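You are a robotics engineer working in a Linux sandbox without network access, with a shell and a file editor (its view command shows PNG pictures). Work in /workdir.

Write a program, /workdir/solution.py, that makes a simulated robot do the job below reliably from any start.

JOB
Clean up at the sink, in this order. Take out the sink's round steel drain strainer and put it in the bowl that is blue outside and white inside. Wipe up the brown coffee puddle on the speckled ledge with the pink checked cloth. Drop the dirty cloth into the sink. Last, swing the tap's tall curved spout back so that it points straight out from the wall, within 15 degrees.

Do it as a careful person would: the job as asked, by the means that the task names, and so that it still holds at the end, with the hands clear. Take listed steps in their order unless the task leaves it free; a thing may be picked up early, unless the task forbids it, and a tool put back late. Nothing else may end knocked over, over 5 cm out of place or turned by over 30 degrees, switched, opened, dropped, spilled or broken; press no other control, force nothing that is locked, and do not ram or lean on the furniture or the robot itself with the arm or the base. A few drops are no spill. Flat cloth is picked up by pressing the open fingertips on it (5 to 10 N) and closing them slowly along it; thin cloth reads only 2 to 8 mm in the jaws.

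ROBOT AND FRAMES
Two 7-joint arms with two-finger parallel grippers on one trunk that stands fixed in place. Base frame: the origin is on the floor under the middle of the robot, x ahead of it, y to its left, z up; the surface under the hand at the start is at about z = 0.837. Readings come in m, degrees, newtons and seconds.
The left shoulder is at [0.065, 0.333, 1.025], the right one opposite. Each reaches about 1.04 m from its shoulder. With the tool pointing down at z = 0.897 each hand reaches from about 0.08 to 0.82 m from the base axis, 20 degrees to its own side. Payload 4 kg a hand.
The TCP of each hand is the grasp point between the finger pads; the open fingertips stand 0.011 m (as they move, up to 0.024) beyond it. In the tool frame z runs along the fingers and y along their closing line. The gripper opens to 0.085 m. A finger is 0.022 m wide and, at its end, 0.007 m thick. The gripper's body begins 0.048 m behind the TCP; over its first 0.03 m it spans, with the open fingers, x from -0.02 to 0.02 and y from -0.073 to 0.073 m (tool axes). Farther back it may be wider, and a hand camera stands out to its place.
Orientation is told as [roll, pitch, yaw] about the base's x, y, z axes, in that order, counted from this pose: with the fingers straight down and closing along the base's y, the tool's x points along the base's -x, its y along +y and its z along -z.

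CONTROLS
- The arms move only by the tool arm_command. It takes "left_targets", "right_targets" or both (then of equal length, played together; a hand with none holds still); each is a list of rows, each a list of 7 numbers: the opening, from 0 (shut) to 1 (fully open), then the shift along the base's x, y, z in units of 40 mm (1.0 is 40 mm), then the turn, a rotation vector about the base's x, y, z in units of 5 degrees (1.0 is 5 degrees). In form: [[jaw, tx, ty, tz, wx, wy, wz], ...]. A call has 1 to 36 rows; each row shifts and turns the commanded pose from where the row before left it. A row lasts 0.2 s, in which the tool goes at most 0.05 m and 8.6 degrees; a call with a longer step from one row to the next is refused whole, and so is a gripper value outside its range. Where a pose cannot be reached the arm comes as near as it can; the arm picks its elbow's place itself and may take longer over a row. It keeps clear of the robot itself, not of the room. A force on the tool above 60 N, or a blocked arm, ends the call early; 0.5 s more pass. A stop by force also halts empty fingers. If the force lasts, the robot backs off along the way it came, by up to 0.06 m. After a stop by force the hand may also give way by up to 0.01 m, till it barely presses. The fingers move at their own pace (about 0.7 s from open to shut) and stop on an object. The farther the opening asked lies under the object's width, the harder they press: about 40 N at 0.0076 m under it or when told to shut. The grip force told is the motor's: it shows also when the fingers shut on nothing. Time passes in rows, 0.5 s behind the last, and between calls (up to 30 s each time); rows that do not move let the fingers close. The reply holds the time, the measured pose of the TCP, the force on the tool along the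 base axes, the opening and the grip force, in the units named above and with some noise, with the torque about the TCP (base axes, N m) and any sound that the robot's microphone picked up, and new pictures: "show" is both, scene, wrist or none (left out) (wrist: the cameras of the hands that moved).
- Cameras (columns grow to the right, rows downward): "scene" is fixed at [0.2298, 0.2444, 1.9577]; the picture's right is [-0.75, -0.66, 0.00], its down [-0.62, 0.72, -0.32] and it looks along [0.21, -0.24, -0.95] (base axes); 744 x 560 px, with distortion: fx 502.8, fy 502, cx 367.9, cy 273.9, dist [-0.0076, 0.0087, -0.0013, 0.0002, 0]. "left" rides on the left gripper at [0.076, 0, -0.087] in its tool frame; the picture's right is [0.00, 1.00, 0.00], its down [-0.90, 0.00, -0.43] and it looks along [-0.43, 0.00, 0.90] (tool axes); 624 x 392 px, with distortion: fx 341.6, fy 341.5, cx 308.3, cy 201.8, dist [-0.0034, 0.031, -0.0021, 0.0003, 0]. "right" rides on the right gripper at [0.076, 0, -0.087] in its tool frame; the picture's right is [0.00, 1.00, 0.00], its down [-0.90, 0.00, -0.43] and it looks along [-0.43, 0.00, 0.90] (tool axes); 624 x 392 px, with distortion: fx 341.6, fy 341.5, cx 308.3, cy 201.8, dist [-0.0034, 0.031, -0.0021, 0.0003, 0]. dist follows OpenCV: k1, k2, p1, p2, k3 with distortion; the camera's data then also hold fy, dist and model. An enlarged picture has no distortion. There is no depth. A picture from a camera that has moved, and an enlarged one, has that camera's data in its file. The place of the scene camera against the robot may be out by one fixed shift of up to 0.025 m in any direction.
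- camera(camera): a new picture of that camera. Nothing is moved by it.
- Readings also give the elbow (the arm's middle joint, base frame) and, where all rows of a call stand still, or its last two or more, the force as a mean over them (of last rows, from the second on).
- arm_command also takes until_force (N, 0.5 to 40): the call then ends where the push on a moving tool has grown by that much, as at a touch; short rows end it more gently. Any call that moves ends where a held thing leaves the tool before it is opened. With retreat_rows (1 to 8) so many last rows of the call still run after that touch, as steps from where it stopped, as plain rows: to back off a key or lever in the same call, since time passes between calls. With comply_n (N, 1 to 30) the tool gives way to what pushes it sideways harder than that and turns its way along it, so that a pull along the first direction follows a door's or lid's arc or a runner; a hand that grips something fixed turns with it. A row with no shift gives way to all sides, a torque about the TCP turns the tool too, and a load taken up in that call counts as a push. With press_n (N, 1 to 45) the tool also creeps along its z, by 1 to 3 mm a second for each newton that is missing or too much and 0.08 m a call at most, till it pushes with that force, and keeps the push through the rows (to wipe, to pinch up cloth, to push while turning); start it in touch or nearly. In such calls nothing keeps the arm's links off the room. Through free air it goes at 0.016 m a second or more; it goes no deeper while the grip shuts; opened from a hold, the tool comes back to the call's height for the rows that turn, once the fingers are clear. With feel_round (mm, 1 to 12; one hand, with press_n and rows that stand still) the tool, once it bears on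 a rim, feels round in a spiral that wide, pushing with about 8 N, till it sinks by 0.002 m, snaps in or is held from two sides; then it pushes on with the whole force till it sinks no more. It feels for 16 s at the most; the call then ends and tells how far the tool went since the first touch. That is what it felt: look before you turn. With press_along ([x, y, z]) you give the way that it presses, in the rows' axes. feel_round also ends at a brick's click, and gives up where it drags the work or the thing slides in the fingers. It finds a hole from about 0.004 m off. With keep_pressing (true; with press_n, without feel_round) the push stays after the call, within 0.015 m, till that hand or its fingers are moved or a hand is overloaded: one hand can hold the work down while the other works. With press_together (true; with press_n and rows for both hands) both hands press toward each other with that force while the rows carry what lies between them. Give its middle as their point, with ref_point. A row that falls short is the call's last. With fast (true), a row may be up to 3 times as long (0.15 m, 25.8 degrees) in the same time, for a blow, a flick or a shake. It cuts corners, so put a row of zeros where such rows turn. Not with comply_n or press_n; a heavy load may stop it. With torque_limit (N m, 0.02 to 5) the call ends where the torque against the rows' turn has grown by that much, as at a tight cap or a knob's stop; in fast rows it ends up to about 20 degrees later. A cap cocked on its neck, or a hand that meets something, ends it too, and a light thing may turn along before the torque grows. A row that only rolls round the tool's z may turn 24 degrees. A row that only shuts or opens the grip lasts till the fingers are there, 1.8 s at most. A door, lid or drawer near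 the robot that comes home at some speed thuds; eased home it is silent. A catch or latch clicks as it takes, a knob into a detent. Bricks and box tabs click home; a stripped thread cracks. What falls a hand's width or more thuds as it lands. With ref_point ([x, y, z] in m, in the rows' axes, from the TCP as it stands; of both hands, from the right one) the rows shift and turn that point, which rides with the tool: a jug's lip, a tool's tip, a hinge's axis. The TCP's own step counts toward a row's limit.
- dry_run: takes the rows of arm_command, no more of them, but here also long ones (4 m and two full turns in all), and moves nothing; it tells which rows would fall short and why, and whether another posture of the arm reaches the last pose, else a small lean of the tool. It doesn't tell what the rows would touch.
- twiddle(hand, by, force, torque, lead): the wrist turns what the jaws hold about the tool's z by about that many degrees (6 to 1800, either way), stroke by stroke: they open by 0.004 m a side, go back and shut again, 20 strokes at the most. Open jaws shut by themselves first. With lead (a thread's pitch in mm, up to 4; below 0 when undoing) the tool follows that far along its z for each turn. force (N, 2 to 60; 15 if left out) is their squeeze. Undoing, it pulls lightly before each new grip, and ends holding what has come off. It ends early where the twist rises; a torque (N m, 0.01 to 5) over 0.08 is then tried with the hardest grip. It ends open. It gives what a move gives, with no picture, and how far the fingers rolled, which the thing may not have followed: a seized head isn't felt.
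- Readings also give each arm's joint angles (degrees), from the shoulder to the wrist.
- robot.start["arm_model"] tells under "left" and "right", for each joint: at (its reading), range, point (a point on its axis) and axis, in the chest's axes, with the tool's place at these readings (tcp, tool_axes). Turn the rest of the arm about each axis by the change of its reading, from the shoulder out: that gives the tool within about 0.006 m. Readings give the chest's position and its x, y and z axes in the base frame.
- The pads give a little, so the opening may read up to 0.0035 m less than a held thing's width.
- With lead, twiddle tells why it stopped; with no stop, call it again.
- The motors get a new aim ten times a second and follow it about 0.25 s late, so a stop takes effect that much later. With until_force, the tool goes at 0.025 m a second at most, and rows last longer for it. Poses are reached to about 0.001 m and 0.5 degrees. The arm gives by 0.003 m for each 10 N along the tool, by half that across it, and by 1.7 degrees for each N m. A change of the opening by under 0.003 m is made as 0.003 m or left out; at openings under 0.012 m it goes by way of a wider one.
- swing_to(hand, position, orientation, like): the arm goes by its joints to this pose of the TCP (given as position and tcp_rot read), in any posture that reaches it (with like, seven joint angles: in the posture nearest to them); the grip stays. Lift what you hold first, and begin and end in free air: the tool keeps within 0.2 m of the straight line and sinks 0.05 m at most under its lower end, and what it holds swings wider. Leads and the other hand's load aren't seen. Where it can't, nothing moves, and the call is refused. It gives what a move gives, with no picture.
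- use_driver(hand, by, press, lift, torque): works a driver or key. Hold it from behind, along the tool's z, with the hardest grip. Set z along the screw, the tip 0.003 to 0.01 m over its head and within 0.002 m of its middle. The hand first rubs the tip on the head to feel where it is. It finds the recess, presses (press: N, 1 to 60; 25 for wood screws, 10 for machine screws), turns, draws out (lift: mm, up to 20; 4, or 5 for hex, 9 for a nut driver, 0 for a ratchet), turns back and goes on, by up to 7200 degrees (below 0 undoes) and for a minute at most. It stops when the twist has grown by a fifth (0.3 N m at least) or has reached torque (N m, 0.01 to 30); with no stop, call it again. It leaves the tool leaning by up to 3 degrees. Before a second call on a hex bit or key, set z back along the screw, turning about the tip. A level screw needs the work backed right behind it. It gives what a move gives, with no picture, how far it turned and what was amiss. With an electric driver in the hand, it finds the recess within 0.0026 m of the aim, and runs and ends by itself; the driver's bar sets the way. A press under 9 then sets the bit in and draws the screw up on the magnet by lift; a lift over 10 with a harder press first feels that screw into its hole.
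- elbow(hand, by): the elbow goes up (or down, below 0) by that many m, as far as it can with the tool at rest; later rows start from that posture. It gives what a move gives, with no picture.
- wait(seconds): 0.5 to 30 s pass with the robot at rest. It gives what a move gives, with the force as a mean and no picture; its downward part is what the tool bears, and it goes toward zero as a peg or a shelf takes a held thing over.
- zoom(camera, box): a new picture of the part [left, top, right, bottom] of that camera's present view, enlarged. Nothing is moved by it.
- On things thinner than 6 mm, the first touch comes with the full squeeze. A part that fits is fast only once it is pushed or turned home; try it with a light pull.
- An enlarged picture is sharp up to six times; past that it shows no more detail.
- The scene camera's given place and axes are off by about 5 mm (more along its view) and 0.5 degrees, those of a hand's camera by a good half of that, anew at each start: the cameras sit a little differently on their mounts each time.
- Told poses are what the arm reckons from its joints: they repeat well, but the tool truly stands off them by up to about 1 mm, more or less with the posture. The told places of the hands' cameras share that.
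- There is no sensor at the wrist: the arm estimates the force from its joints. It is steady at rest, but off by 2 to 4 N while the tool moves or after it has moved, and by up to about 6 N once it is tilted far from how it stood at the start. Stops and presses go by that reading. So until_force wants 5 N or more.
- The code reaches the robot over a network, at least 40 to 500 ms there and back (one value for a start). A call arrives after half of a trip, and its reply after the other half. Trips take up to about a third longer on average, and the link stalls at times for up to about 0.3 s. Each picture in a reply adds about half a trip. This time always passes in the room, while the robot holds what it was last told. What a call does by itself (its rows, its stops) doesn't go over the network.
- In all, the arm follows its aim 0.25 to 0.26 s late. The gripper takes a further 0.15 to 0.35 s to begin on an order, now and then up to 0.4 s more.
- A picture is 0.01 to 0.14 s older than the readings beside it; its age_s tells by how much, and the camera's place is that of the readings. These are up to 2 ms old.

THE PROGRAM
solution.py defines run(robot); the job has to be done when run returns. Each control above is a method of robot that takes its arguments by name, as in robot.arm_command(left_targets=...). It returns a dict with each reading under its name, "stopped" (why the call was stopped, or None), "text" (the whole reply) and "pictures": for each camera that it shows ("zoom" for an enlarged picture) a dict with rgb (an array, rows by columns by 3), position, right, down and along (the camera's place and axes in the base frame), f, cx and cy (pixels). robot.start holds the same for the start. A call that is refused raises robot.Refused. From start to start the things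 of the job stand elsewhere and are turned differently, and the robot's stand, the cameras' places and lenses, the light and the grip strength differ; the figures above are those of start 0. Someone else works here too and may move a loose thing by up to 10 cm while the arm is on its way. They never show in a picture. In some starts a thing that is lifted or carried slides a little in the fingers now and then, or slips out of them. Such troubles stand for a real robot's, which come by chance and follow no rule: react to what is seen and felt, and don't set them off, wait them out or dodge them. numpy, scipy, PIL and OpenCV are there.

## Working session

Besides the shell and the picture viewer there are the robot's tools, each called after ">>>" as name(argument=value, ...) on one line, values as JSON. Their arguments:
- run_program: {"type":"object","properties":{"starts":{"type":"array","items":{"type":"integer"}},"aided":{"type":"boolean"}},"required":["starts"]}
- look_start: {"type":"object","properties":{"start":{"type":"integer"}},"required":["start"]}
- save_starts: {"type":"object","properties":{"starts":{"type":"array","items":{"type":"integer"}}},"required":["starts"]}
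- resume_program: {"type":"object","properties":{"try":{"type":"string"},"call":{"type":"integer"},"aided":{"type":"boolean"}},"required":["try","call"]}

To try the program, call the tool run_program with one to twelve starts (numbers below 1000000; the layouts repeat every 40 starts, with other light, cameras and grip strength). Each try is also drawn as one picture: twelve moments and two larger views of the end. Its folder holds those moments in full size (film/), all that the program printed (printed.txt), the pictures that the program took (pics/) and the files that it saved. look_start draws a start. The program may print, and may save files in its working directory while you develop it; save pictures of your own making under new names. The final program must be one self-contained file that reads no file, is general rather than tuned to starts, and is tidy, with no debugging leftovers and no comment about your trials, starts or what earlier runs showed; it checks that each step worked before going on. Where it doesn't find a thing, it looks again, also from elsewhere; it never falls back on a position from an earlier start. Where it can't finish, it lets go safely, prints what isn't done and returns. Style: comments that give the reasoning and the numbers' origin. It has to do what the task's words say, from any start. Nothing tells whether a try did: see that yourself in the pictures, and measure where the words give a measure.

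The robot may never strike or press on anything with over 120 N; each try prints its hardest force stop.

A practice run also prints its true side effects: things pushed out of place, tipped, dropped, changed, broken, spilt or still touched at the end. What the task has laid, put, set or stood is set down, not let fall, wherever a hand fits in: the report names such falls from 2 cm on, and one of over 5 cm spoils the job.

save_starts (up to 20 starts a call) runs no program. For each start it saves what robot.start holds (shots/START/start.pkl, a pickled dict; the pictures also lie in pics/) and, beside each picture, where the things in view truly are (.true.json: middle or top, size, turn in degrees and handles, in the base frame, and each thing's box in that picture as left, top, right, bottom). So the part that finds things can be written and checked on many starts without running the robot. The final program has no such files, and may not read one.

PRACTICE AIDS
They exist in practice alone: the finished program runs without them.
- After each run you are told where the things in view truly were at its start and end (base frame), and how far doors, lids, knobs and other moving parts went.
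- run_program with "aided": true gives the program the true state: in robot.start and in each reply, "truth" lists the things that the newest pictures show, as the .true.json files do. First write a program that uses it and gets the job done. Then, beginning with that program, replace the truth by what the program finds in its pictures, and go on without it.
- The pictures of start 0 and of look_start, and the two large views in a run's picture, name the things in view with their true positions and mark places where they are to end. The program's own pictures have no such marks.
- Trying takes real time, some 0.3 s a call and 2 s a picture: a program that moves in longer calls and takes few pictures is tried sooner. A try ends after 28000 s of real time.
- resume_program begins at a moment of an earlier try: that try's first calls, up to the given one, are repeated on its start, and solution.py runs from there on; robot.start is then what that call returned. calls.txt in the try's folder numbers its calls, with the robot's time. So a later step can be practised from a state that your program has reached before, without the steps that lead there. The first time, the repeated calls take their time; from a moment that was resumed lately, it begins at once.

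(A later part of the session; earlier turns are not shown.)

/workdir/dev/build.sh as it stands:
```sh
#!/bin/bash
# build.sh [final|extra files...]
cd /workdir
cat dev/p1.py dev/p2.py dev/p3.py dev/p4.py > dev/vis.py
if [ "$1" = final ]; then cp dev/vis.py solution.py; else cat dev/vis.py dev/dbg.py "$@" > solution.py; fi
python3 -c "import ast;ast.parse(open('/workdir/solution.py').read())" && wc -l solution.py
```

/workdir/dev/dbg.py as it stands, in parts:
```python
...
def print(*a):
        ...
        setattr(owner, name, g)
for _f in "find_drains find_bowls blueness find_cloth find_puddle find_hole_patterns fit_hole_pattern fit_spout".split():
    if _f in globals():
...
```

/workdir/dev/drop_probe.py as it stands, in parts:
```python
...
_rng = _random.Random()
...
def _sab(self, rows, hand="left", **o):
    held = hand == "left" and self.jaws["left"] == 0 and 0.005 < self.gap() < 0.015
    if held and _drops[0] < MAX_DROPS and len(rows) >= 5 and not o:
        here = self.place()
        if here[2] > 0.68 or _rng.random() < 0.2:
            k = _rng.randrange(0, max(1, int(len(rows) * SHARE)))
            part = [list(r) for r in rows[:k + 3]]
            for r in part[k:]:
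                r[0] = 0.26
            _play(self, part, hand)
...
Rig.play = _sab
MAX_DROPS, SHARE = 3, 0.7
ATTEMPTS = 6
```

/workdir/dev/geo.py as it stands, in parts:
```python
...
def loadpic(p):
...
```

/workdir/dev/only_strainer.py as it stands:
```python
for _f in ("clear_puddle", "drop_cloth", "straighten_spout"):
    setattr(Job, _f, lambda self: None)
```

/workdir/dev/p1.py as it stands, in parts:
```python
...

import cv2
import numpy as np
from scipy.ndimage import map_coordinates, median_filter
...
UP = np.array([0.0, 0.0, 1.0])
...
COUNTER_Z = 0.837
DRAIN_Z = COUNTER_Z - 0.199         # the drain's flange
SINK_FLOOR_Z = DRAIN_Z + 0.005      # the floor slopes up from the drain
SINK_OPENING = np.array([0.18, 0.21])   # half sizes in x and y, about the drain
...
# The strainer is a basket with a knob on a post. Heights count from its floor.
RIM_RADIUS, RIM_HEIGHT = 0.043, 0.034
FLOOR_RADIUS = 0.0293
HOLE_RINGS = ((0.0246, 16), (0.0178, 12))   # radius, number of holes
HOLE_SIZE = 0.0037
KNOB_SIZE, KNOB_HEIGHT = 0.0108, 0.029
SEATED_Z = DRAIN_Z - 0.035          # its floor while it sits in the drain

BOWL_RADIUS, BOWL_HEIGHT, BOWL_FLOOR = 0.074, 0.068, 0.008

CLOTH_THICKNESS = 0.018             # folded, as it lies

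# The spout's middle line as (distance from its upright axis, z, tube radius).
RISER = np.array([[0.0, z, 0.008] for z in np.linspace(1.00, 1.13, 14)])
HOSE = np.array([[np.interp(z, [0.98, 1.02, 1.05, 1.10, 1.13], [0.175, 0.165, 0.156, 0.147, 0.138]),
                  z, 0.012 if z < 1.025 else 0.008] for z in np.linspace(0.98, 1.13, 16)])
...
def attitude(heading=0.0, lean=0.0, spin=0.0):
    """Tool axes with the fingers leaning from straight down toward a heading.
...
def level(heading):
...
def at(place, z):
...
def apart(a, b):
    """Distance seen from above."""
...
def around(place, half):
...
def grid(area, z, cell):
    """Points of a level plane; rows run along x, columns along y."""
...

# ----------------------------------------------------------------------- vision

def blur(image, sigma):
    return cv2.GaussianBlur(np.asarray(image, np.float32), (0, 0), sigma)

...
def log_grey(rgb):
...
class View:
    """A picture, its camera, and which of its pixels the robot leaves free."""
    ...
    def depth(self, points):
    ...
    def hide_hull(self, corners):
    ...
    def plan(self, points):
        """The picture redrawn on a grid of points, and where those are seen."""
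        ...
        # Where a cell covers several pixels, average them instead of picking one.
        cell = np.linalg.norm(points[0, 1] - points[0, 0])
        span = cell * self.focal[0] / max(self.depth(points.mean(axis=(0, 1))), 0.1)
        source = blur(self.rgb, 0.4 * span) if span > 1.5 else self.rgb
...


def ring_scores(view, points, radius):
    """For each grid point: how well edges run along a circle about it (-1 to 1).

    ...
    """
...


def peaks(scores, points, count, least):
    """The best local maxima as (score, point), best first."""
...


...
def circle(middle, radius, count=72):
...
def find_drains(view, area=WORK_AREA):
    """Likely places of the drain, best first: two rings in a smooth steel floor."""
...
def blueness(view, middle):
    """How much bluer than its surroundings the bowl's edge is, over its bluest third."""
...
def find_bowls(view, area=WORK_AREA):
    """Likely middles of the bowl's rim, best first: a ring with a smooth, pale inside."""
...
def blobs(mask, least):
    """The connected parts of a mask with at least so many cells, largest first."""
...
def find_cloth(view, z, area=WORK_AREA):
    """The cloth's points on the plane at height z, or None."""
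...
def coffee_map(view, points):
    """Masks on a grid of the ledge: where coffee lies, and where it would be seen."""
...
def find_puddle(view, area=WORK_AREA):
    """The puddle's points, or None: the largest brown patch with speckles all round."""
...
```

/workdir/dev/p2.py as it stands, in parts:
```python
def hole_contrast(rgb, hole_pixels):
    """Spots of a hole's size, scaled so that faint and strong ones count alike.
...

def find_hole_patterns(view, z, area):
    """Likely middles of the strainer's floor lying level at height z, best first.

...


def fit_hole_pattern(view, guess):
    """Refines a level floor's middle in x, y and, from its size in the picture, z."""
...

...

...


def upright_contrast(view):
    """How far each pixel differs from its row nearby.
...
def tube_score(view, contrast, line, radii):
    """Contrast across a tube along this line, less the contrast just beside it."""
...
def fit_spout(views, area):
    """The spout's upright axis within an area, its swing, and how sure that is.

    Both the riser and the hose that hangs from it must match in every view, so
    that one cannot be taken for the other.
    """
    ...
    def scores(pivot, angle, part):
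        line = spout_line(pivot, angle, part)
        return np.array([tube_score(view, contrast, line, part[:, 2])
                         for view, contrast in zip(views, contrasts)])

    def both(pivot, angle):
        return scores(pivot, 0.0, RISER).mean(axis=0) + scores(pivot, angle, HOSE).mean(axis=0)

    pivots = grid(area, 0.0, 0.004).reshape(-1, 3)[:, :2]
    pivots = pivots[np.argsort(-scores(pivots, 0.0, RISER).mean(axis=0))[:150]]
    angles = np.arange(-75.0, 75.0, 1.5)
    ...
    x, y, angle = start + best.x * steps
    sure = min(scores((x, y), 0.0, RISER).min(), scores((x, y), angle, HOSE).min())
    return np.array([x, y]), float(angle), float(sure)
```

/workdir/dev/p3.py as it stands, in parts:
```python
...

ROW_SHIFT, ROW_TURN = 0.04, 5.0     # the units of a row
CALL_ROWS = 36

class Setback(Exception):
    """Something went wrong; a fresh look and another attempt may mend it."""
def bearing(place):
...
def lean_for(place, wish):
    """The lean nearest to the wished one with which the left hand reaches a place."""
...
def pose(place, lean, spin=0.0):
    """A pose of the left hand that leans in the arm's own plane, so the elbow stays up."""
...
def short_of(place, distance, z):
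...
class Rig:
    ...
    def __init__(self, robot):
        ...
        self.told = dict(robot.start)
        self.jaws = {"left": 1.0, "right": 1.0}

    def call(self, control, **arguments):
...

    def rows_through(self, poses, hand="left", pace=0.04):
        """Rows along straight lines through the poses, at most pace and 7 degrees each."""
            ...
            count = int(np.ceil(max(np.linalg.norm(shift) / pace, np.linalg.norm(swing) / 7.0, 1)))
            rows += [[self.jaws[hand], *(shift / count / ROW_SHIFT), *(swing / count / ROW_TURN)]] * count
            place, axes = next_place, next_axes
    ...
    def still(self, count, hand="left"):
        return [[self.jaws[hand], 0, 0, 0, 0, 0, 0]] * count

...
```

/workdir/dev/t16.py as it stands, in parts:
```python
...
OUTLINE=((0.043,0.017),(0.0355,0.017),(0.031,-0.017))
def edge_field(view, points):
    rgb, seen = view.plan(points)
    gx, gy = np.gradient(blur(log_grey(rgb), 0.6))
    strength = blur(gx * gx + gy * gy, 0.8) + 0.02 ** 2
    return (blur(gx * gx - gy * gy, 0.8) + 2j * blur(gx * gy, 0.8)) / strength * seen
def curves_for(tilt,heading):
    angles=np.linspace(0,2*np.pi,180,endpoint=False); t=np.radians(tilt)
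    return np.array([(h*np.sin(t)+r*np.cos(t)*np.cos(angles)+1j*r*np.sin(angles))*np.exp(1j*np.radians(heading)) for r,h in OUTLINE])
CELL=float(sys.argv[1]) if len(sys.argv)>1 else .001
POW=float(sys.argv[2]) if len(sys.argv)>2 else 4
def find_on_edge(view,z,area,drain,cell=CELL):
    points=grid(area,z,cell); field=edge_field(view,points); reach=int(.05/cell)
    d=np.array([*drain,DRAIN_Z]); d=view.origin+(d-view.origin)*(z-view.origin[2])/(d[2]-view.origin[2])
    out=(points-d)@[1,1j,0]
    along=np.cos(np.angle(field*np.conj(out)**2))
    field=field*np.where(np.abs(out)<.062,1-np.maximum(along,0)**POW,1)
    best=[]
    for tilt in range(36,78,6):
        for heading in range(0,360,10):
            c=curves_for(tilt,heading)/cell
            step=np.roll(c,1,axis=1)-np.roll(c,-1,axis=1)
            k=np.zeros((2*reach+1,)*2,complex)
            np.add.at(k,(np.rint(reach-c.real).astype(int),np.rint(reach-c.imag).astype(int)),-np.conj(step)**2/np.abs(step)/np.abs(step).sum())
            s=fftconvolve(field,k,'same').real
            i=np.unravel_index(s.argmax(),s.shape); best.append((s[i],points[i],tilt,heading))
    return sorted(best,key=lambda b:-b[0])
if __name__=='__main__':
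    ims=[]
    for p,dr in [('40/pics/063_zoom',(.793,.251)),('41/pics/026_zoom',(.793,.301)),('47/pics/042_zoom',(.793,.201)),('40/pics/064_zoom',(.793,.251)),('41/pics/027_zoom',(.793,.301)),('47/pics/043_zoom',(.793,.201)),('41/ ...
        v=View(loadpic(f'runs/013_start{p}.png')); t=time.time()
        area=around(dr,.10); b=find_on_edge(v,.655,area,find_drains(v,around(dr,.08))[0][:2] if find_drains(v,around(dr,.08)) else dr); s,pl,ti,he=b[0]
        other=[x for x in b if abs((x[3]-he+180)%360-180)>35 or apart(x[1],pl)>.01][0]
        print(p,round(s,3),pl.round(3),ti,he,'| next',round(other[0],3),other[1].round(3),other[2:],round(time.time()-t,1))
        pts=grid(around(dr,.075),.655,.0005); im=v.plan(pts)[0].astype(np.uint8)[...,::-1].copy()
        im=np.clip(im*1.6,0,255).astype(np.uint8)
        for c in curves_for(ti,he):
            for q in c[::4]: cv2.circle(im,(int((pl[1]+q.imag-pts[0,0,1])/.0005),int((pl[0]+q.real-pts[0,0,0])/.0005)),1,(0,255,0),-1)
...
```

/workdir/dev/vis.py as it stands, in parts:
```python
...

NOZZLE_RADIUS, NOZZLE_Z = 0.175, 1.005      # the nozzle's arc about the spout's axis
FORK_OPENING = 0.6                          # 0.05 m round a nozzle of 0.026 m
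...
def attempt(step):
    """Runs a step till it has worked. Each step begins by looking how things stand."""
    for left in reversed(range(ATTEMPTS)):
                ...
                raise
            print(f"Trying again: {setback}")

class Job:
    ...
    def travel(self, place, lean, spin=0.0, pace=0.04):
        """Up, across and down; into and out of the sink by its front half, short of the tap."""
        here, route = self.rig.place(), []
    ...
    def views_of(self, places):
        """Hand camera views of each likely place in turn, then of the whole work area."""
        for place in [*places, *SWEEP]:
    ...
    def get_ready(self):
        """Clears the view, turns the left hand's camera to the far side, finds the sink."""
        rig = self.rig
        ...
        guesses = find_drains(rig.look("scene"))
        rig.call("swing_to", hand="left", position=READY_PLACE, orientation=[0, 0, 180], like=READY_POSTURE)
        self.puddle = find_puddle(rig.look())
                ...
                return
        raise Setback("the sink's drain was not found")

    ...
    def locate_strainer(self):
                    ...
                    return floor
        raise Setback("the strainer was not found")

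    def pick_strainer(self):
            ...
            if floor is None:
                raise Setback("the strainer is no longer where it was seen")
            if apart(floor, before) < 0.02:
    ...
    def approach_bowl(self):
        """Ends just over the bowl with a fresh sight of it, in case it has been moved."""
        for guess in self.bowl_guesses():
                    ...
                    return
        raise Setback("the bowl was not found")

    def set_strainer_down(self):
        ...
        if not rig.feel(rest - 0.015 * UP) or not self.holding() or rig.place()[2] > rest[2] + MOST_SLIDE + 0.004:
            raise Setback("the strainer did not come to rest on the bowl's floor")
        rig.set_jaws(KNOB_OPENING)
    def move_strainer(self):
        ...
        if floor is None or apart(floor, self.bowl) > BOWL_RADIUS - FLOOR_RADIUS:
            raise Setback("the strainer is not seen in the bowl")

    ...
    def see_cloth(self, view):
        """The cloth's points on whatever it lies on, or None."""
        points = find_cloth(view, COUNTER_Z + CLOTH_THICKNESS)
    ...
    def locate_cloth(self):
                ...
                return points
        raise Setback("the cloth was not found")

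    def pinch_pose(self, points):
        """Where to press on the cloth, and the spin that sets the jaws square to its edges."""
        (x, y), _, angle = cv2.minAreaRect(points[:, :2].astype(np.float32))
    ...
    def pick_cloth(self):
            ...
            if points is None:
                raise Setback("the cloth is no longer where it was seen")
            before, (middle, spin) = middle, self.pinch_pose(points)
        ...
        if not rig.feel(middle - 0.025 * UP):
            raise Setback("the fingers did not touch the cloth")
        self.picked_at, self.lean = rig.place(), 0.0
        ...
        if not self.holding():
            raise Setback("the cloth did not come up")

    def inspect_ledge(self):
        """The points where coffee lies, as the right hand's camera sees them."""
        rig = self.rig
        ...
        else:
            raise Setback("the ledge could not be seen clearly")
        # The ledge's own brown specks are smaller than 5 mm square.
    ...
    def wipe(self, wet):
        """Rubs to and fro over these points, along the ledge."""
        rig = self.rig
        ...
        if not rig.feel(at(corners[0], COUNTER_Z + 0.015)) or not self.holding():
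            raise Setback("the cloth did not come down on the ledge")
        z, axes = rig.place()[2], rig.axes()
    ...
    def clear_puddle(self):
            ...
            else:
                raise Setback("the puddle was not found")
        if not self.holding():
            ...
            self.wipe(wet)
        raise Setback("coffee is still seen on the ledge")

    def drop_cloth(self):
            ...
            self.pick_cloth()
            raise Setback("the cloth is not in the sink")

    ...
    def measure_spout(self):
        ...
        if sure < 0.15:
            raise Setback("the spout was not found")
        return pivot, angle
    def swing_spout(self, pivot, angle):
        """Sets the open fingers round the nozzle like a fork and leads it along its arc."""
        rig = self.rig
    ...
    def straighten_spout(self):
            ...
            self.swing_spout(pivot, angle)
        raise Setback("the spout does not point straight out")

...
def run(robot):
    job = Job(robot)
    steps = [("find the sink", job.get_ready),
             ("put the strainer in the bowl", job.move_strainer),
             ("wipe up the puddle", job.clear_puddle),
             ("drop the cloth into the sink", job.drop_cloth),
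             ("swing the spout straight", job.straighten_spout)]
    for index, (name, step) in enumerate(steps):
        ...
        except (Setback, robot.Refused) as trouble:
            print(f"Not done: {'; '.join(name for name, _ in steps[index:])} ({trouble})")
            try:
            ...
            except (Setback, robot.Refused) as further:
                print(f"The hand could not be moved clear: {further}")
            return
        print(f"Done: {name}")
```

```bash
cd /workdir; python3 - <<'E'
p=open('dev/p1.py').read()
a=p.index('def ring_scores('); b=p.index('def peaks(')
p=p[:a]+'''def edge_field(view, points):
    """The edges on a grid as complex numbers of twice their angle, and where it is seen.

    Only the edges' direction counts, not whether they are light or dark, because
    polished steel and glaze change their shading with every view.
    """
    rgb, seen = view.plan(points)
    gx, gy = np.gradient(blur(log_grey(rgb), 0.6))
    strength = blur(gx * gx + gy * gy, 0.8) + 0.02 ** 2     # 2 % a cell is grain
    return (blur(gx * gx - gy * gy, 0.8) + 2j * blur(gx * gy, 0.8)) / strength * seen, seen


def ring_kernel(radii, squash=1.0, heading=0.0):
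    """Weights that add up the edges along rings (in cells), foreshortened along a heading."""
    reach = int(max(radii)) + 3
    x, y = np.mgrid[-reach:reach + 1, -reach:reach + 1]
    spun = (x + 1j * y + 1e-6) * np.exp(-1j * np.radians(heading))
    size = np.hypot(spun.real / squash, spun.imag)
    normal = (spun.real / squash ** 2 + 1j * spun.imag) / size
    rings = sum(np.exp(-0.5 * ((size - radius) / np.abs(normal) / 0.7) ** 2) for radius in radii)
    return rings / rings.sum() * np.exp(-2j * (np.angle(normal) + np.radians(heading)))


def ring_scores(view, points, radius):
    """For each grid point: how well edges run along a circle about it (-1 to 1).

    Speckles point all ways and stripes one way, so both add up to nothing.
    """
    field, seen = edge_field(view, points)
    kernel = ring_kernel([radius / cell_of(points)])
    # A partly hidden circle is judged by what is seen, but a short arc cannot win.
    share = np.maximum(fftconvolve(seen, np.abs(kernel), "same"), 0.55)
    return fftconvolve(field, kernel, "same").real / share


'''+p[b:]
p=p.replace('''

# ----------------------------------------------------------------------- vision
''','''

def cell_of(points):
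    return np.linalg.norm(points[0, 1] - points[0, 0])


# ----------------------------------------------------------------------- vision
''')
p=p.replace('''        cell = np.linalg.norm(points[0, 1] - points[0, 0])
        span = cell * self.focal[0]''','''        span = cell_of(points) * self.focal[0]''')
p=p.replace("    cell = np.linalg.norm(points[0, 1] - points[0, 0])\n","    cell = cell_of(points)\n")
p=p.replace('''RIM_RADIUS, RIM_HEIGHT = 0.043, 0.034
''','''RIM_RADIUS, RIM_WIDTH, RIM_HEIGHT = 0.043, 0.0075, 0.034
''')
p=p.replace('''SEATED_Z = DRAIN_Z - 0.035          # its floor while it sits in the drain
''','''SEATED_Z = DRAIN_Z - 0.035          # its floor while it sits in the drain
ON_EDGE_Z = DRAIN_Z + 0.019         # its rim's middle when it has fallen in sideways
# Where its floor may lie: seated; upright or upside down in the sink; the same on
# the counter, where it may also stand on the cloth.
FLOOR_HEIGHTS = (SEATED_Z, SINK_FLOOR_Z, SINK_FLOOR_Z + RIM_HEIGHT,
                 COUNTER_Z + 0.005, COUNTER_Z + 0.022, COUNTER_Z + 0.005 + RIM_HEIGHT)
''')
open('dev/p1.py','w').write(p)

p=open('dev/p2.py').read()
a=p.index('def find_hole_patterns('); b=p.index('def fit_hole_pattern(')
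p=p[:a]+'''def hole_scores(view, points):
    """For each grid point: how well the strainer's floor would fit round it.

    A ring of n holes makes the brightness swing n times round its circle,
    however the strainer is turned. An empty drain has rings too, but no holes.
    """
    cell = cell_of(points)
    rgb, seen = view.plan(points)
    spots = hole_contrast(rgb, HOLE_SIZE / cell) * seen
    reach = int(FLOOR_RADIUS / cell)
    x, y = np.mgrid[-reach:reach + 1, -reach:reach + 1]
    swings = []
    for radius, count in HOLE_RINGS:
        ring = np.exp(-0.5 * (np.hypot(x, y) - radius / cell) ** 2)
        wave = ring / ring.sum() * np.exp(1j * count * np.arctan2(y, x))
        swings.append(np.abs(fftconvolve(spots, wave, "same")))
    return np.mean(swings, axis=0)


def find_hole_patterns(view, area):
    """The two likeliest middles of the strainer's floor, lying about level on anything."""
    found = []
    for z in FLOOR_HEIGHTS:
        points = grid(area, z, 0.0008)
        found += peaks(hole_scores(view, points), points, 2, 0.25)
    return [place for _, place in sorted(found, key=lambda peak: -peak[0])[:2]]


'''+p[b:]
p=p.replace('''def upright_contrast(view):''','''def find_on_edge(view, drain):
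    """The heading of the strainer's axis if it stands on edge in the drain, or None.

    Its holes are then mostly hidden, but its rim shows as an ellipse.
    """
    points = grid(around(drain, 0.06), DRAIN_Z, 0.001)
    field, _ = edge_field(view, points)
    # The drain's own rings must not vote; without them, an empty drain scores 0.25.
    outward = (points - drain) @ (1, 1j, 0)
    field *= 1 - np.maximum(np.cos(np.angle(field) - 2 * np.angle(outward)), 0) ** 12
    scale = view.depth(drain) / view.depth(at(drain, ON_EDGE_Z)) / cell_of(points)
    radii = scale * RIM_RADIUS, scale * (RIM_RADIUS - RIM_WIDTH)
    score, heading = max((fftconvolve(field, ring_kernel(radii, squash, heading), "valid").real.max(), heading)
                         for squash in np.arange(0.2, 0.85, 0.1) for heading in range(0, 180, 10))
    return heading if score > 0.33 else None


def upright_contrast(view):''')
p=p.replace('''    Both the riser and the hose that hangs from it must match in every view, so
    that one cannot be taken for the other.''','''    The riser and the hose that hangs from it are fitted to all views at once, so
    that one cannot be taken for the other.''')
p=p.replace("sure = min(scores((x, y), 0.0, RISER).min(), scores((x, y), angle, HOSE).min())","sure = min(scores((x, y), 0.0, RISER), scores((x, y), angle, HOSE))")
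p=p.replace('''        return np.array([tube_score(view, contrast, line, part[:, 2])
                         for view, contrast in zip(views, contrasts)])''','''        return np.mean([tube_score(view, contrast, line, part[:, 2])
                        for view, contrast in zip(views, contrasts)], axis=0)''')
p=p.replace("return scores(pivot, 0.0, RISER).mean(axis=0) + scores(pivot, angle, HOSE).mean(axis=0)","return scores(pivot, 0.0, RISER) + scores(pivot, angle, HOSE)")
p=p.replace("scores(pivots, 0.0, RISER).mean(axis=0))[:150]","scores(pivots, 0.0, RISER))[:150]")
open('dev/p2.py','w').write(p)
E
cat > dev/p4.py <<'E'


# -------------------------------------------------------------------------- job

ATTEMPTS = 6

# A load hangs up to 0.055 below the TCP; at this height it clears the bowl by 0.015.
CARRY_Z = COUNTER_Z + BOWL_HEIGHT + 0.07
LOOKOUT_Z = COUNTER_Z + 0.25

# The left hand starts from here, elbow up and every joint far from its stops.
READY_PLACE, READY_POSTURE = [0.42, 0.22, 1.15], [19, 9, 0, 78, 0, 93, -16]
# Here the right arm hides nothing and leaves the whole work area to the left one.
RIGHT_REST = np.array([0.30, -0.62, 1.25]), attitude(90)
# Views of these points cover the work area between them.
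SWEEP = [np.array([x, y, COUNTER_Z]) for x, y in
         ((0.45, 0.25), (0.70, 0.25), (0.62, -0.05), (0.42, -0.05), (0.42, -0.35))]

GRIP_HEIGHT = KNOB_HEIGHT + 0.002   # puts the knob mid-pad and the tips over the floor
KNOB_OPENING = 0.024                # leaves 0.006 to the knob and to the basket's wall
# The hand camera may be off by nearly that, so after a miss the aim goes aside.
NUDGES = (0.0, 0.005, -0.005)
MOST_SLIDE = 0.024                  # the pads' length beyond the TCP: a load slides no farther

NOZZLE_RADIUS, NOZZLE_Z = 0.175, 1.005      # the nozzle's arc about the spout's axis
FORK_OPENING = 0.051                        # round a nozzle of 0.026
FORK_PLAY = 4.0                             # the play left, as an angle on the arc
SPOUT_TOLERANCE = 7.0                       # half of what the job allows


def attempt(step):
    """Runs a step till it has worked. Each step begins by looking how things stand."""
    for left in reversed(range(ATTEMPTS)):
        try:
            return step()
        except Setback as setback:
            if not left:
                raise
            print(f"Trying again: {setback}")


class Job:
    def __init__(self, robot):
        self.rig = Rig(robot)
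        self.drain = None
        self.bowl = None
        self.puddle = None
        self.picked_at = None       # where the hand last closed on something
        self.lean = 0.0             # the fingers' lean there
        self.hang = 0.0             # how far the strainer then reached below the TCP
        self.misses = 0             # grasps in a row that did not catch it

    # ............................................................... getting about

    def in_sink(self, place):
        return self.drain is not None and bool((np.abs(place - self.drain)[:2] < SINK_OPENING).all())

    def lean_at(self, place):
        """In the sink, the lean that has the wrist stand between its front wall and the tap."""
        wish = 16 + 200 * (place[0] - self.drain[0]) if self.in_sink(place) else 0
        return lean_for(place, np.clip(wish, 0, 30))

    def travel(self, place, lean, spin=0.0):
        """Up, across and down; into and out of the sink by its front half, short of the tap."""
        here, route = self.rig.place(), []
        leaves, enters = (point[2] < COUNTER_Z and self.in_sink(point) for point in (here, place))
        if leaves != enters:
            gate = pose(at(self.drain - (0.09, 0, 0), CARRY_Z), lean, spin)
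        if not (leaves and enters) and (leaves or enters or apart(here, place) > 0.03):
            if leaves:
                route += [(at(here, max(here[2], DRAIN_Z + 0.06)), self.rig.axes()), gate]
            elif here[2] < CARRY_Z - 0.01:
                route += [(at(here, CARRY_Z), self.rig.axes())]
            if enters:
                route += [gate]
            elif place[2] < CARRY_Z:
                route += [pose(at(place, CARRY_Z), lean, spin)]
        self.rig.move(*route, pose(place, lean, spin))

    def views_of(self, places):
        """Hand camera views of each likely place in turn, then of the whole work area."""
        for place in [*places, *SWEEP]:
            place, z = (self.drain, CARRY_Z) if self.in_sink(place) else (place, LOOKOUT_Z)
            # Leaning by 25 degrees, the camera looks straight down, past the fingers.
            self.travel(short_of(place, 0.11, z), 25)
            yield self.rig.look()

    def holding(self):
        # Shut on nothing, the jaws read under a millimetre.
        return self.rig.jaws["left"] == 0 and self.rig.gap() > 0.0015

    def release(self):
        self.rig.set_jaws(self.rig.gap() + KNOB_OPENING - KNOB_SIZE)

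    def put_back(self):
        """Sets the load down where it was taken from."""
        self.travel(self.picked_at + 0.06 * UP, self.lean)
        self.rig.feel(self.picked_at - 0.01 * UP)
        self.release()

    def get_ready(self):
        """Clears the view, turns the left hand's camera to the far side, finds the sink."""
        rig = self.rig
        rig.move(RIGHT_REST, hand="right")
        guesses = find_drains(rig.look("scene"))
        rig.call("swing_to", hand="left", position=READY_PLACE, orientation=[0, 0, 180], like=READY_POSTURE)
        self.puddle = find_puddle(rig.look())
        rig.jaws["left"] = KNOB_OPENING
        for view in self.views_of(guesses):
            drains = find_drains(view)
            if drains:
                self.drain = drains[0]
                return
        raise Setback("the sink's drain was not found")

    # .................................................................... strainer

    def see_strainer(self, view, near):
        """The middle of the strainer's floor, if it lies about level near a place."""
        sharp = self.rig.enlarge(view, near, 0.07)
        fits = [fit_hole_pattern(sharp, guess) for guess in find_hole_patterns(sharp, around(near, 0.07))]
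        score, floor = max(fits, key=lambda fit: fit[0], default=(0.0, None))
        return floor if score > 0.5 else None

    def grasp_strainer(self, grip, hang, width, opening=FULL_OPENING, spin=0.0):
        """Comes down round a part of about that width, closes on it and lifts it free."""
        rig = self.rig
        rig.jaws["left"] = opening
        self.travel(grip + 0.07 * UP, self.lean, spin)
        axes = rig.axes()
        grip = grip + NUDGES[self.misses % len(NUDGES)] * axes[:, 1]
        rig.move((grip + hang * UP, axes))
        if rig.feel(grip, 8.0):
            rig.move((rig.place() + 0.004 * UP, axes))
        rig.set_jaws(0.0)
        if not 0.55 * width < rig.gap() < 1.6 * width:
            self.misses += 1
            self.release()
            raise Setback("the fingers missed the strainer")
        self.picked_at, self.hang, self.misses = rig.place(), hang + rig.place()[2] - grip[2], 0
        rig.move((rig.place() + 0.065 * UP, axes), pace=0.012)

    def take_level(self, floor):
        """Takes an upright strainer by its knob, an upturned one round its basket."""
        self.lean = self.lean_at(floor)
        slope = np.tan(np.radians(self.lean))
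        for _ in range(3):
            # From here the floor shows just beyond the fingertips.
            self.travel(short_of(floor, 0.1 * slope - 0.014, floor[2] + 0.1), self.lean)
            floor, before = self.see_strainer(self.rig.look(), floor), floor
            if floor is None:
                raise Setback("the strainer is no longer where it was seen")
            if apart(floor, before) < 0.02:
                break
        # The picture tells the height to 0.01 only: enough to tell how the strainer rests.
        ground = COUNTER_Z if floor[2] > COUNTER_Z - 0.05 else SINK_FLOOR_Z
        if floor[2] > ground + RIM_HEIGHT - 0.005:
            self.grasp_strainer(at(floor, ground + GRIP_HEIGHT), GRIP_HEIGHT, 2 * FLOOR_RADIUS)
        else:
            ground = SEATED_Z if floor[2] < DRAIN_Z - 0.013 else ground
            # Leaning fingertips stand beyond the TCP; they belong mid-basket.
            grip = short_of(floor, 0.014 * slope, ground + GRIP_HEIGHT)
            self.grasp_strainer(grip, GRIP_HEIGHT, KNOB_SIZE, KNOB_OPENING)

    def take_on_edge(self, heading):
        """Takes the half that stands out of the drain, from rim to floor."""
        self.lean = self.lean_at(self.drain)
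        spin = (heading - bearing(self.drain)) % 180 - 90
        self.grasp_strainer(at(self.drain, ON_EDGE_Z + 0.018), RIM_RADIUS + 0.018, RIM_HEIGHT, spin=spin)

    def pick_strainer(self):
        rig = self.rig
        rig.jaws["left"] = KNOB_OPENING
        # At first the hand is over the sink; after a miss or a slip, near the strainer.
        for view in self.views_of([rig.place(), self.drain]):
            over_sink = self.in_sink(rig.place())
            floor = self.see_strainer(view, self.drain) if over_sink else None
            for guess in find_hole_patterns(view, around(view.origin, 0.25)) if floor is None else []:
                floor = self.see_strainer(view, guess)
                if floor is not None:
                    break
            if floor is not None:
                return self.take_level(floor)
            heading = find_on_edge(view, self.drain) if over_sink else None
            if heading is not None:
                return self.take_on_edge(heading)
        raise Setback("the strainer was not found")

    def see_bowl(self, view):
        """Notes where the bowl with the blue outside stands, and tells whether it is in view."""
        if self.holding():
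            load = self.rig.place()
            view.hide_hull(np.vstack([circle(load, RIM_RADIUS + 0.005), circle(load - RIM_HEIGHT * UP, FLOOR_RADIUS)]))
        for place in find_bowls(view):
            if blueness(view, place) > 0.1:
                self.bowl = place
                return True
        return False

    def bowl_guesses(self):
        if self.bowl is not None:
            yield self.bowl
        yield from find_bowls(self.rig.look("scene"))
        yield from (self.bowl for view in self.views_of([]) if self.see_bowl(view))

    def approach_bowl(self):
        """Ends just over the bowl with a fresh sight of it, in case it has been moved."""
        for guess in self.bowl_guesses():
            for _ in range(3):
                # From a little short of its middle, the far rim shows beyond the load.
                self.travel(short_of(guess, 0.045, CARRY_Z + 0.02), 20)
                if not self.see_bowl(self.rig.look()):
                    break
                if apart(self.bowl, guess) < 0.05:
                    return
                guess = self.bowl
        raise Setback("the bowl was not found")

    def set_strainer_down(self):
        rig = self.rig
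        self.approach_bowl()
        # If it has slid in the fingers, it meets the bowl's floor that much earlier.
        rest = at(self.bowl, COUNTER_Z + BOWL_FLOOR + self.hang)
        highest = rest + (MOST_SLIDE + 0.005) * UP
        rig.move(pose(at(rest, CARRY_Z), self.lean), pose(highest + 0.007 * UP, self.lean), pace=0.02)
        if not rig.feel(rest - 0.03 * UP) or not self.holding() or rig.place()[2] > highest[2]:
            raise Setback("the strainer did not come to rest on the bowl's floor")
        self.release()

    def move_strainer(self):
        if not self.holding():
            self.pick_strainer()
        self.set_strainer_down()
        self.travel(short_of(self.bowl, 0.025, CARRY_Z + 0.025), 20)
        view = self.rig.look()
        self.see_bowl(view)
        floor = self.see_strainer(view, at(self.bowl, COUNTER_Z + BOWL_FLOOR))
        if floor is None or apart(floor, self.bowl) > BOWL_RADIUS - FLOOR_RADIUS:
            raise Setback("the strainer is not seen in the bowl")

    # ....................................................................... cloth

    def see_cloth(self, view):
        """The cloth's points on whatever it lies on, or None."""
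        points = find_cloth(view, COUNTER_Z + CLOTH_THICKNESS)
        if points is not None and np.mean([self.in_sink(point) for point in points[::20]]) > 0.95:
            points = find_cloth(view, SINK_FLOOR_Z + CLOTH_THICKNESS)
        return points

    def search_cloth(self, places):
        for view in self.views_of(places):
            points = self.see_cloth(view)
            if points is not None:
                return points
        raise Setback("the cloth was not found")

    def pinch_pose(self, points):
        """Where to press on the cloth, and the spin that sets the jaws square to its edges."""
        (x, y), _, angle = cv2.minAreaRect(points[:, :2].astype(np.float32))
        middle = np.array([x, y, points[0, 2]])
        # What overhangs the sink would give way under the fingers.
        edge = self.drain[0] - SINK_OPENING[0] - 0.04
        if middle[2] > COUNTER_Z and abs(y - self.drain[1]) < SINK_OPENING[1]:
            middle[0] = min(x - 0.005, edge)
        return middle, (angle + 45) % 90 - 45 - bearing(middle)

    def pick_cloth(self):
        rig = self.rig
        rig.jaws["left"] = FULL_OPENING
        points = self.see_cloth(rig.look("scene"))
        middle, spin = self.pinch_pose(self.search_cloth([rig.place()]) if points is None else points)
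        for _ in range(4):
            self.travel(middle + 0.11 * UP, self.lean_at(middle), spin)
            points = self.see_cloth(rig.look())
            if points is None:
                raise Setback("the cloth is no longer where it was seen")
            before, (middle, spin) = middle, self.pinch_pose(points)
            if apart(middle, before) < 0.03:
                break
        self.lean = self.lean_at(middle)
        rig.move(pose(middle + 0.035 * UP, self.lean, spin), pace=0.025)
        if not rig.feel(middle - 0.025 * UP):
            raise Setback("the fingers did not touch the cloth")
        self.picked_at = rig.place()
        # Settle the push, close slowly along the cloth, let the grip build up.
        openings = [1.0] * 4 + list(np.linspace(1, 0, 17)[1:]) + [0.0] * 3
        rig.jaws["left"] = 0.0
        rig.play([[opening, 0, 0, 0, 0, 0, 0] for opening in openings], press_n=8)
        rig.move((rig.place() + 0.05 * UP, rig.axes()), pace=0.015)
        if not self.holding():
            raise Setback("the cloth did not come up")

    def inspect_ledge(self):
        """The points where coffee lies, as the right hand's camera sees them."""
        rig = self.rig
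        middle = self.puddle.mean(axis=0)
        if apart(rig.place(), middle) < 0.17:
            # Just in front of the sink, the left hand and the cloth hide nothing.
            aside = at(self.drain - (SINK_OPENING[0] + 0.05, 0, 0), COUNTER_Z + 0.08)
            self.travel(aside, 0, -bearing(aside))
        points = grid(around(middle, 0.11), COUNTER_Z, 0.002)
        near = np.linalg.norm(points - middle, axis=-1) < 0.08
        wet, seen = np.zeros((2, *near.shape), bool)
        # Glare from the lamp can blind one view; from a step aside it falls elsewhere.
        for step in (0.0, 0.12, -0.10):
            rig.move((middle + (step, -0.37, 0.36), attitude(90, 55)), hand="right")
            view = rig.look("right")
            self.see_bowl(view)
            now_wet, now_seen = coffee_map(rig.enlarge(view, middle, 0.12, "right"), points)
            wet, seen = wet | now_wet, seen | now_seen
            if seen[near].mean() > 0.97:
                break
        else:
            raise Setback("the ledge could not be seen clearly")
        # The ledge's own brown specks are smaller than 5 mm square.
        spots = [part for part in blobs(wet, 7) if (part & near).any()]
        return points[np.any(spots, axis=0)] if spots else None

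    def wipe(self, wet):
        """Rubs to and fro over these points, along the ledge."""
        rig = self.rig
        low, high = wet.min(axis=0), wet.max(axis=0)
        # The pad under the fingers is some 0.03 wide; lanes overlap by a quarter.
        half = max((high[0] - low[0]) / 2 - 0.012, 0.006)
        lanes = (low[0] + high[0]) / 2 + np.linspace(-half, half, int(np.ceil(2 * half / 0.023)) + 1)
        corners = []
        for index, x in enumerate(lanes):
            # The hand with the cloth reaches out 0.055 to either side; keep that off the bowl.
            keep_off = np.sqrt(max((BOWL_RADIUS + 0.055) ** 2 - (x - self.bowl[0]) ** 2, 0))
            ends = np.array([low[1] - 0.025, high[1] + 0.025])
            if keep_off and self.bowl[1] < ends.mean():
                ends = np.maximum(ends, self.bowl[1] + keep_off)
            elif keep_off:
                ends = np.minimum(ends, self.bowl[1] - keep_off)
            corners += [(x, y) for y in ends[::-1 if index % 2 else 1]]
        self.travel(at(corners[0], COUNTER_Z + 0.055), 0, -bearing(corners[0]))
        if not rig.feel(at(corners[0], COUNTER_Z + 0.015)) or not self.holding():
            raise Setback("the cloth did not come down on the ledge")
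        strokes = [(at(corner, rig.place()[2]), rig.axes()) for corner in corners[1:]]
        stopped = rig.play(rig.still(2) + rig.rows_through(strokes, pace=0.015), press_n=9)
        if stopped:
            raise Setback(stopped)

    def clear_puddle(self):
        if self.puddle is None:
            sightings = (find_puddle(view) for view in self.views_of([]))
            self.puddle = next((points for points in sightings if points is not None), None)
            if self.puddle is None:
                raise Setback("the puddle was not found")
        for wipes_left in reversed(range(4)):
            if not self.holding():
                self.pick_cloth()
            wet = self.inspect_ledge()
            if wet is None:
                return
            if wipes_left:
                self.wipe(wet)
        # The cloth may sit badly in the fingers; the next attempt takes it anew.
        self.put_back()
        raise Setback("coffee is still seen on the ledge")

    def drop_cloth(self):
        if self.holding():
            self.travel(at(self.drain - (0.02, 0, 0), SINK_FLOOR_Z + 0.06), 15)
        self.rig.set_jaws(FULL_OPENING)
        if self.search_cloth([self.drain, self.rig.place()])[0, 2] > COUNTER_Z:
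            self.pick_cloth()
            raise Setback("the cloth is not in the sink")

    # ....................................................................... spout

    def measure_spout(self):
        """The spout's axis and swing, from level views on either side of it."""
        rig = self.rig
        # The robot stands square to the wall, and the tap on the strip behind the sink.
        x, y, _ = self.drain + (SINK_OPENING[0] + 0.03, 0, 0)
        area = (x - 0.06, x + 0.06), (y - 0.12, y + 0.12)
        views = []
        for side in (0.09, -0.13, -0.02, -0.19):
            rig.move((at(self.drain + (-0.11, side, 0), NOZZLE_Z + 0.04), attitude(0, 90)))
            views.append(rig.look())
            if len(views) > 1:
                pivot, angle, sure = fit_spout(views, area)
                if sure > 0.18:
                    return pivot, angle
        raise Setback("the spout was not found")

    def swing_spout(self, pivot, angle):
        """Sets the open fingers round the nozzle like a fork and leads it along its arc."""
        rig = self.rig

        def on_arc(swing):
            return at(pivot, NOZZLE_Z) - NOZZLE_RADIUS * level(swing), attitude(0.375 * swing, 80)

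        nozzle, axes = on_arc(angle)
        rig.jaws["left"] = FORK_OPENING
        rig.move((nozzle - 0.09 * axes[:, 2], axes), (nozzle - 0.055 * axes[:, 2], axes))
        # After a touch on the way in, or a stop on the arc, the hand backs off to look again.
        if not rig.feel(nozzle, 8.0):
            end = -np.sign(angle) * FORK_PLAY
            arc = [on_arc(swing) for swing in np.linspace(angle, end, int(abs(angle - end) / 5) + 2)[1:]]
            rig.play(rig.rows_through(arc, pace=0.008), until_force=15)
        rig.set_jaws(FULL_OPENING)
        rig.move((rig.place() - 0.10 * rig.axes()[:, 2], rig.axes()), pace=0.025)

    def straighten_spout(self):
        rig = self.rig
        if rig.axes()[2, 2] < -0.5:
            # The wrist passes through straight here, which is smooth only in the arm's plane.
            start = at(self.drain - (0.13, 0, 0), NOZZLE_Z + 0.02)
            rig.move((start, attitude(bearing(start), 90)))
        pivot, angle = self.measure_spout()
        if abs(angle) > SPOUT_TOLERANCE:
            self.swing_spout(pivot, angle)
            _, angle = self.measure_spout()
        if abs(angle) > SPOUT_TOLERANCE:
            raise Setback("the spout does not point straight out")

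    # ................................................................... giving up

    def let_go(self):
        """Leaves nothing in the hand, and the hand clear of everything."""
        if self.holding():
            self.put_back()
        if self.rig.place()[2] < CARRY_Z:
            self.travel(short_of(self.rig.place(), 0.09, CARRY_Z + 0.04), 15)


def run(robot):
    job = Job(robot)
    steps = [("find the sink", job.get_ready),
             ("put the strainer in the bowl", job.move_strainer),
             ("wipe up the puddle", job.clear_puddle),
             ("drop the cloth into the sink", job.drop_cloth),
             ("swing the spout straight", job.straighten_spout)]
    for index, (name, step) in enumerate(steps):
        try:
            attempt(step)
        except (Setback, robot.Refused) as trouble:
            print(f"Not done: {'; '.join(name for name, _ in steps[index:])} ({trouble})")
            try:
                job.let_go()
            except (Setback, robot.Refused) as further:
                print(f"The hand could not be moved clear: {further}")
            return
        print(f"Done: {name}")
E
python3 - <<'E'
p=open('/workdir/dev/p3.py').read()
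p=p.replace('''ROW_SHIFT, ROW_TURN = 0.04, 5.0     # the units of a row
''','''FULL_OPENING, ROW_SHIFT, ROW_TURN = 0.085, 0.04, 5.0    # the units of a row
''')
p=p.replace('self.jaws = {"left": 1.0, "right": 1.0}','self.jaws = {"left": FULL_OPENING, "right": FULL_OPENING}')
p=p.replace('''            rows += [[self.jaws[hand], *(shift / count / ROW_SHIFT), *(swing / count / ROW_TURN)]] * count''','''            rows += [self.row(hand, shift / count, swing / count)] * count''')
p=p.replace('''    def rows_through(self''','''    def row(self, hand, shift, swing):
        return [min(self.jaws[hand] / FULL_OPENING, 1.0), *(shift / ROW_SHIFT), *(swing / ROW_TURN)]

    def rows_through(self''')
p=p.replace("return [[self.jaws[hand], 0, 0, 0, 0, 0, 0]] * count","return [self.row(hand, np.zeros(3), np.zeros(3))] * count")
open('/workdir/dev/p3.py','w').write(p)
d=open('/workdir/dev/dbg.py').read()
d=d.replace("fit_hole_pattern fit_spout","fit_hole_pattern find_on_edge fit_spout")
open('/workdir/dev/dbg.py','w').write(d)
E
cd /workdir; dev/build.sh; cat > dev/t20.py <<'E'
import sys,time; sys.path.insert(0,'dev')
from t15 import *
np.set_printoptions(suppress=True,precision=3)
for p,dr in [('40/pics/062_left',(.793,.251)),('41/pics/025_left',(.793,.301)),('47/pics/041_left',(.793,.201)),('42/pics/040_left',(.843,.301)),('44/pics/025_left',(.793,.201)),('46/pics/026_left',(.793,.251)),('45/pics/025_left',(.793,.201)),('40/pics/044_left',(.793,.251)),('41/pics/009_left',(.793,.301)),('43/pics/026_left',(.793,.201))]:
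    v=View(loadpic(f'runs/013_start{p}.png')); d=find_drains(v,around(dr,.08)); t=time.time()
    print(p,d[:1],find_on_edge(v,at(dr,DRAIN_Z)),find_hole_patterns(v,around(v.origin,.25)),round(time.time()-t,1))
E
python3 dev/t20.py
```

```text
1119 solution.py
40/pics/062_left [array([0.795, 0.254, 0.638])] 20 [] 0.9
41/pics/025_left [array([0.795, 0.303, 0.638])] 10 [] 0.8
47/pics/041_left [array([0.793, 0.198, 0.638])] 70 [] 0.8
42/pics/040_left [array([0.834, 0.301, 0.638])] None [array([0.814, 0.311, 0.677]), array([ 0.406, -0.021,  0.859])] 0.8
44/pics/025_left [array([0.795, 0.198, 0.638])] 70 [array([0.795, 0.2  , 0.677]), array([0.801, 0.199, 0.643])] 0.8
46/pics/026_left [array([0.788, 0.245, 0.638])] None [array([0.787, 0.25 , 0.677]), array([0.792, 0.249, 0.643])] 0.8
45/pics/025_left [array([0.791, 0.203, 0.638])] None [array([0.881, 0.116, 0.643]), array([0.869, 0.123, 0.677])] 0.8
40/pics/044_left [] 30 [array([0.737, 0.269, 0.643]), array([0.777, 0.289, 0.603])] 0.8
41/pics/009_left [array([0.792, 0.302, 0.638])] 60 [array([0.79 , 0.303, 0.603]), array([0.784, 0.303, 0.643])] 0.8
43/pics/026_left [array([0.791, 0.204, 0.638])] None [array([0.591, 0.067, 0.842]), array([0.586, 0.067, 0.859])] 0.8
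```

```bash
cd /workdir; python3 - <<'E'
s=open('dev/p4.py').read()
def rep(a,b,n=1):
    global s
    assert s.count(a)>=1,a
    s=s.replace(a,b)
rep('''

def attempt(step):''','''
# How the load was taken: the TCP's place, the fingers' lean and their opening before
# they closed, and how far the load reaches below the TCP.
Hold = namedtuple("Hold", "place lean opening hang")


def attempt(step):''')
rep('''        self.picked_at = None       # where the hand last closed on something
        self.lean = 0.0             # the fingers' lean there
        self.hang = 0.0             # how far the strainer then reached below the TCP
        self.misses = 0             # grasps in a row that did not catch it
''','''        self.hold = None
        self.misses = 0             # grasps in a row that did not catch the strainer
''')
rep('''    def release(self):
        self.rig.set_jaws(self.rig.gap() + KNOB_OPENING - KNOB_SIZE)

''','')
rep('''        self.travel(self.picked_at + 0.06 * UP, self.lean)
        self.rig.feel(self.picked_at - 0.01 * UP)
        self.release()
''','''        self.travel(self.hold.place + 0.06 * UP, self.hold.lean)
        self.rig.feel(self.hold.place - 0.01 * UP)
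        self.rig.set_jaws(self.hold.opening)
''')
a=s.index('    def grasp_strainer('); b=s.index('    def see_bowl(')
s=s[:a]+'''    def grasp_strainer(self, hold, width, spin=0.0):
        """Comes down round a part of about that width, closes on it and lifts it free."""
        rig = self.rig
        _, axes = pose(hold.place, hold.lean, spin)
        grip = hold.place + NUDGES[self.misses % len(NUDGES)] * axes[:, 1]
        rig.jaws["left"] = hold.opening
        self.travel(grip + 0.045 * UP, hold.lean, spin)
        if rig.feel(grip, 8.0):
            rig.move((rig.place() + 0.004 * UP, rig.axes()))
        rig.set_jaws(0.0)
        if not 0.55 * width < rig.gap() < 1.6 * width:
            self.misses += 1
            rig.set_jaws(hold.opening)
            raise Setback("the fingers missed the strainer")
        self.misses = 0
        self.hold = hold._replace(place=rig.place(), hang=hold.hang + rig.place()[2] - grip[2])
        rig.move((rig.place() + 0.065 * UP, rig.axes()), pace=0.012)

    def take_level(self, floor):
        """Takes an upright strainer by its knob, an upturned one round its basket."""
        for _ in range(3):
            lean = self.lean_at(floor)
            slope = np.tan(np.radians(lean))
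            # From here its floor shows just beyond the fingertips.
            self.travel(short_of(floor, 0.1 * slope - 0.014, floor[2] + 0.1), lean)
            floor, before = self.see_strainer(self.rig.look(), floor), floor
            if floor is None:
                raise Setback("the strainer is no longer where it was seen")
            if apart(floor, before) < 0.02:
                break
        # The picture tells the height to 0.01 only: enough to tell how the strainer rests.
        ground = COUNTER_Z if floor[2] > COUNTER_Z - 0.05 else SINK_FLOOR_Z
        if floor[2] > ground + RIM_HEIGHT - 0.005:
            self.grasp_strainer(Hold(at(floor, ground + GRIP_HEIGHT), lean, FULL_OPENING, GRIP_HEIGHT), 2 * FLOOR_RADIUS)
        else:
            ground = SEATED_Z if floor[2] < DRAIN_Z - 0.013 else ground
            # Leaning fingertips stand beyond the TCP; they belong mid-basket.
            grip = short_of(floor, 0.014 * slope, ground + GRIP_HEIGHT)
            self.grasp_strainer(Hold(grip, lean, KNOB_OPENING, GRIP_HEIGHT), KNOB_SIZE)

    def take_on_edge(self, heading):
        """Takes the half that stands out of the drain, between its rim and its floor."""
        above = 0.018       # keeps the fingertips off the drain's flange
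        hold = Hold(at(self.drain, ON_EDGE_Z + above), self.lean_at(self.drain), FULL_OPENING, RIM_RADIUS + above)
        self.grasp_strainer(hold, RIM_HEIGHT, (heading - bearing(self.drain)) % 180 - 90)

    def pick_strainer(self):
        rig = self.rig
        rig.jaws["left"] = KNOB_OPENING
        # At first the hand is over the sink; after a miss or a slip, near the strainer.
        for view in self.views_of([rig.place(), self.drain]):
            over_sink = self.in_sink(rig.place())
            guesses = find_hole_patterns(view, around(view.origin, 0.25))
            for guess in guesses + [self.drain] if over_sink else guesses:
                floor = self.see_strainer(view, guess)
                if floor is not None:
                    return self.take_level(floor)
            heading = find_on_edge(view, self.drain) if over_sink else None
            if heading is not None:
                return self.take_on_edge(heading)
        raise Setback("the strainer was not found")

'''+s[b:]
rep('''        rest = at(self.bowl, COUNTER_Z + BOWL_FLOOR + self.hang)
        highest = rest + (MOST_SLIDE + 0.005) * UP
        rig.move(pose(at(rest, CARRY_Z), self.lean), pose(highest + 0.007 * UP, self.lean), pace=0.02)
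''','''        rest = at(self.bowl, COUNTER_Z + BOWL_FLOOR + self.hold.hang)
        highest = rest + (MOST_SLIDE + 0.005) * UP
        rig.move(*(pose(place, self.hold.lean) for place in (at(rest, CARRY_Z), highest + 0.007 * UP)), pace=0.02)
''')
rep('''on the bowl's floor")
        self.release()''','''on the bowl's floor")
        rig.set_jaws(self.hold.opening)''')
rep("self.travel(short_of(self.bowl, 0.025, CARRY_Z + 0.025), 20)","self.travel(at(self.bowl, CARRY_Z + 0.025), 16)")
rep('''        self.lean = self.lean_at(middle)
        rig.move(pose(middle + 0.035 * UP, self.lean, spin), pace=0.025)
''','''        lean = self.lean_at(middle)
        rig.move(pose(middle + 0.035 * UP, lean, spin), pace=0.025)
''')
rep("        self.picked_at = rig.place()\n","        self.hold = Hold(rig.place(), lean, FULL_OPENING, CLOTH_THICKNESS)\n")
open('dev/p4.py','w').write(s)
p=open('dev/p1.py').read()
p=p.replace("import cv2\n","from collections import namedtuple\n\nimport cv2\n")
open('dev/p1.py','w').write(p)
d=open('dev/drop_probe.py').read()
d=d.replace("0.005 < self.gap() < 0.015","0.005 < self.gap()").replace("r[0] = 0.26","r[0] = min(1.0, (self.gap() + 0.012) / 0.085)")
d=d.replace('''        if here[2] > 0.68 or _rng.random() < 0.2:
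            k = _rng.randrange(0, max(1, int(len(rows) * SHARE)))''','''        if len(rows) > 12:
            k = _rng.randrange(3, min(12, len(rows) - 3))''').replace("MAX_DROPS, SHARE = 3, 0.7\nATTEMPTS = 6","MAX_DROPS = 2\nATTEMPTS = 7")
open('dev/drop_probe.py','w').write(d)
E
dev/build.sh dev/only_strainer.py dev/drop_probe.py; python3 -m pyflakes dev/vis.py 2>&1 | head
```

```text
1149 solution.py
python3.13: No module named pyflakes
```

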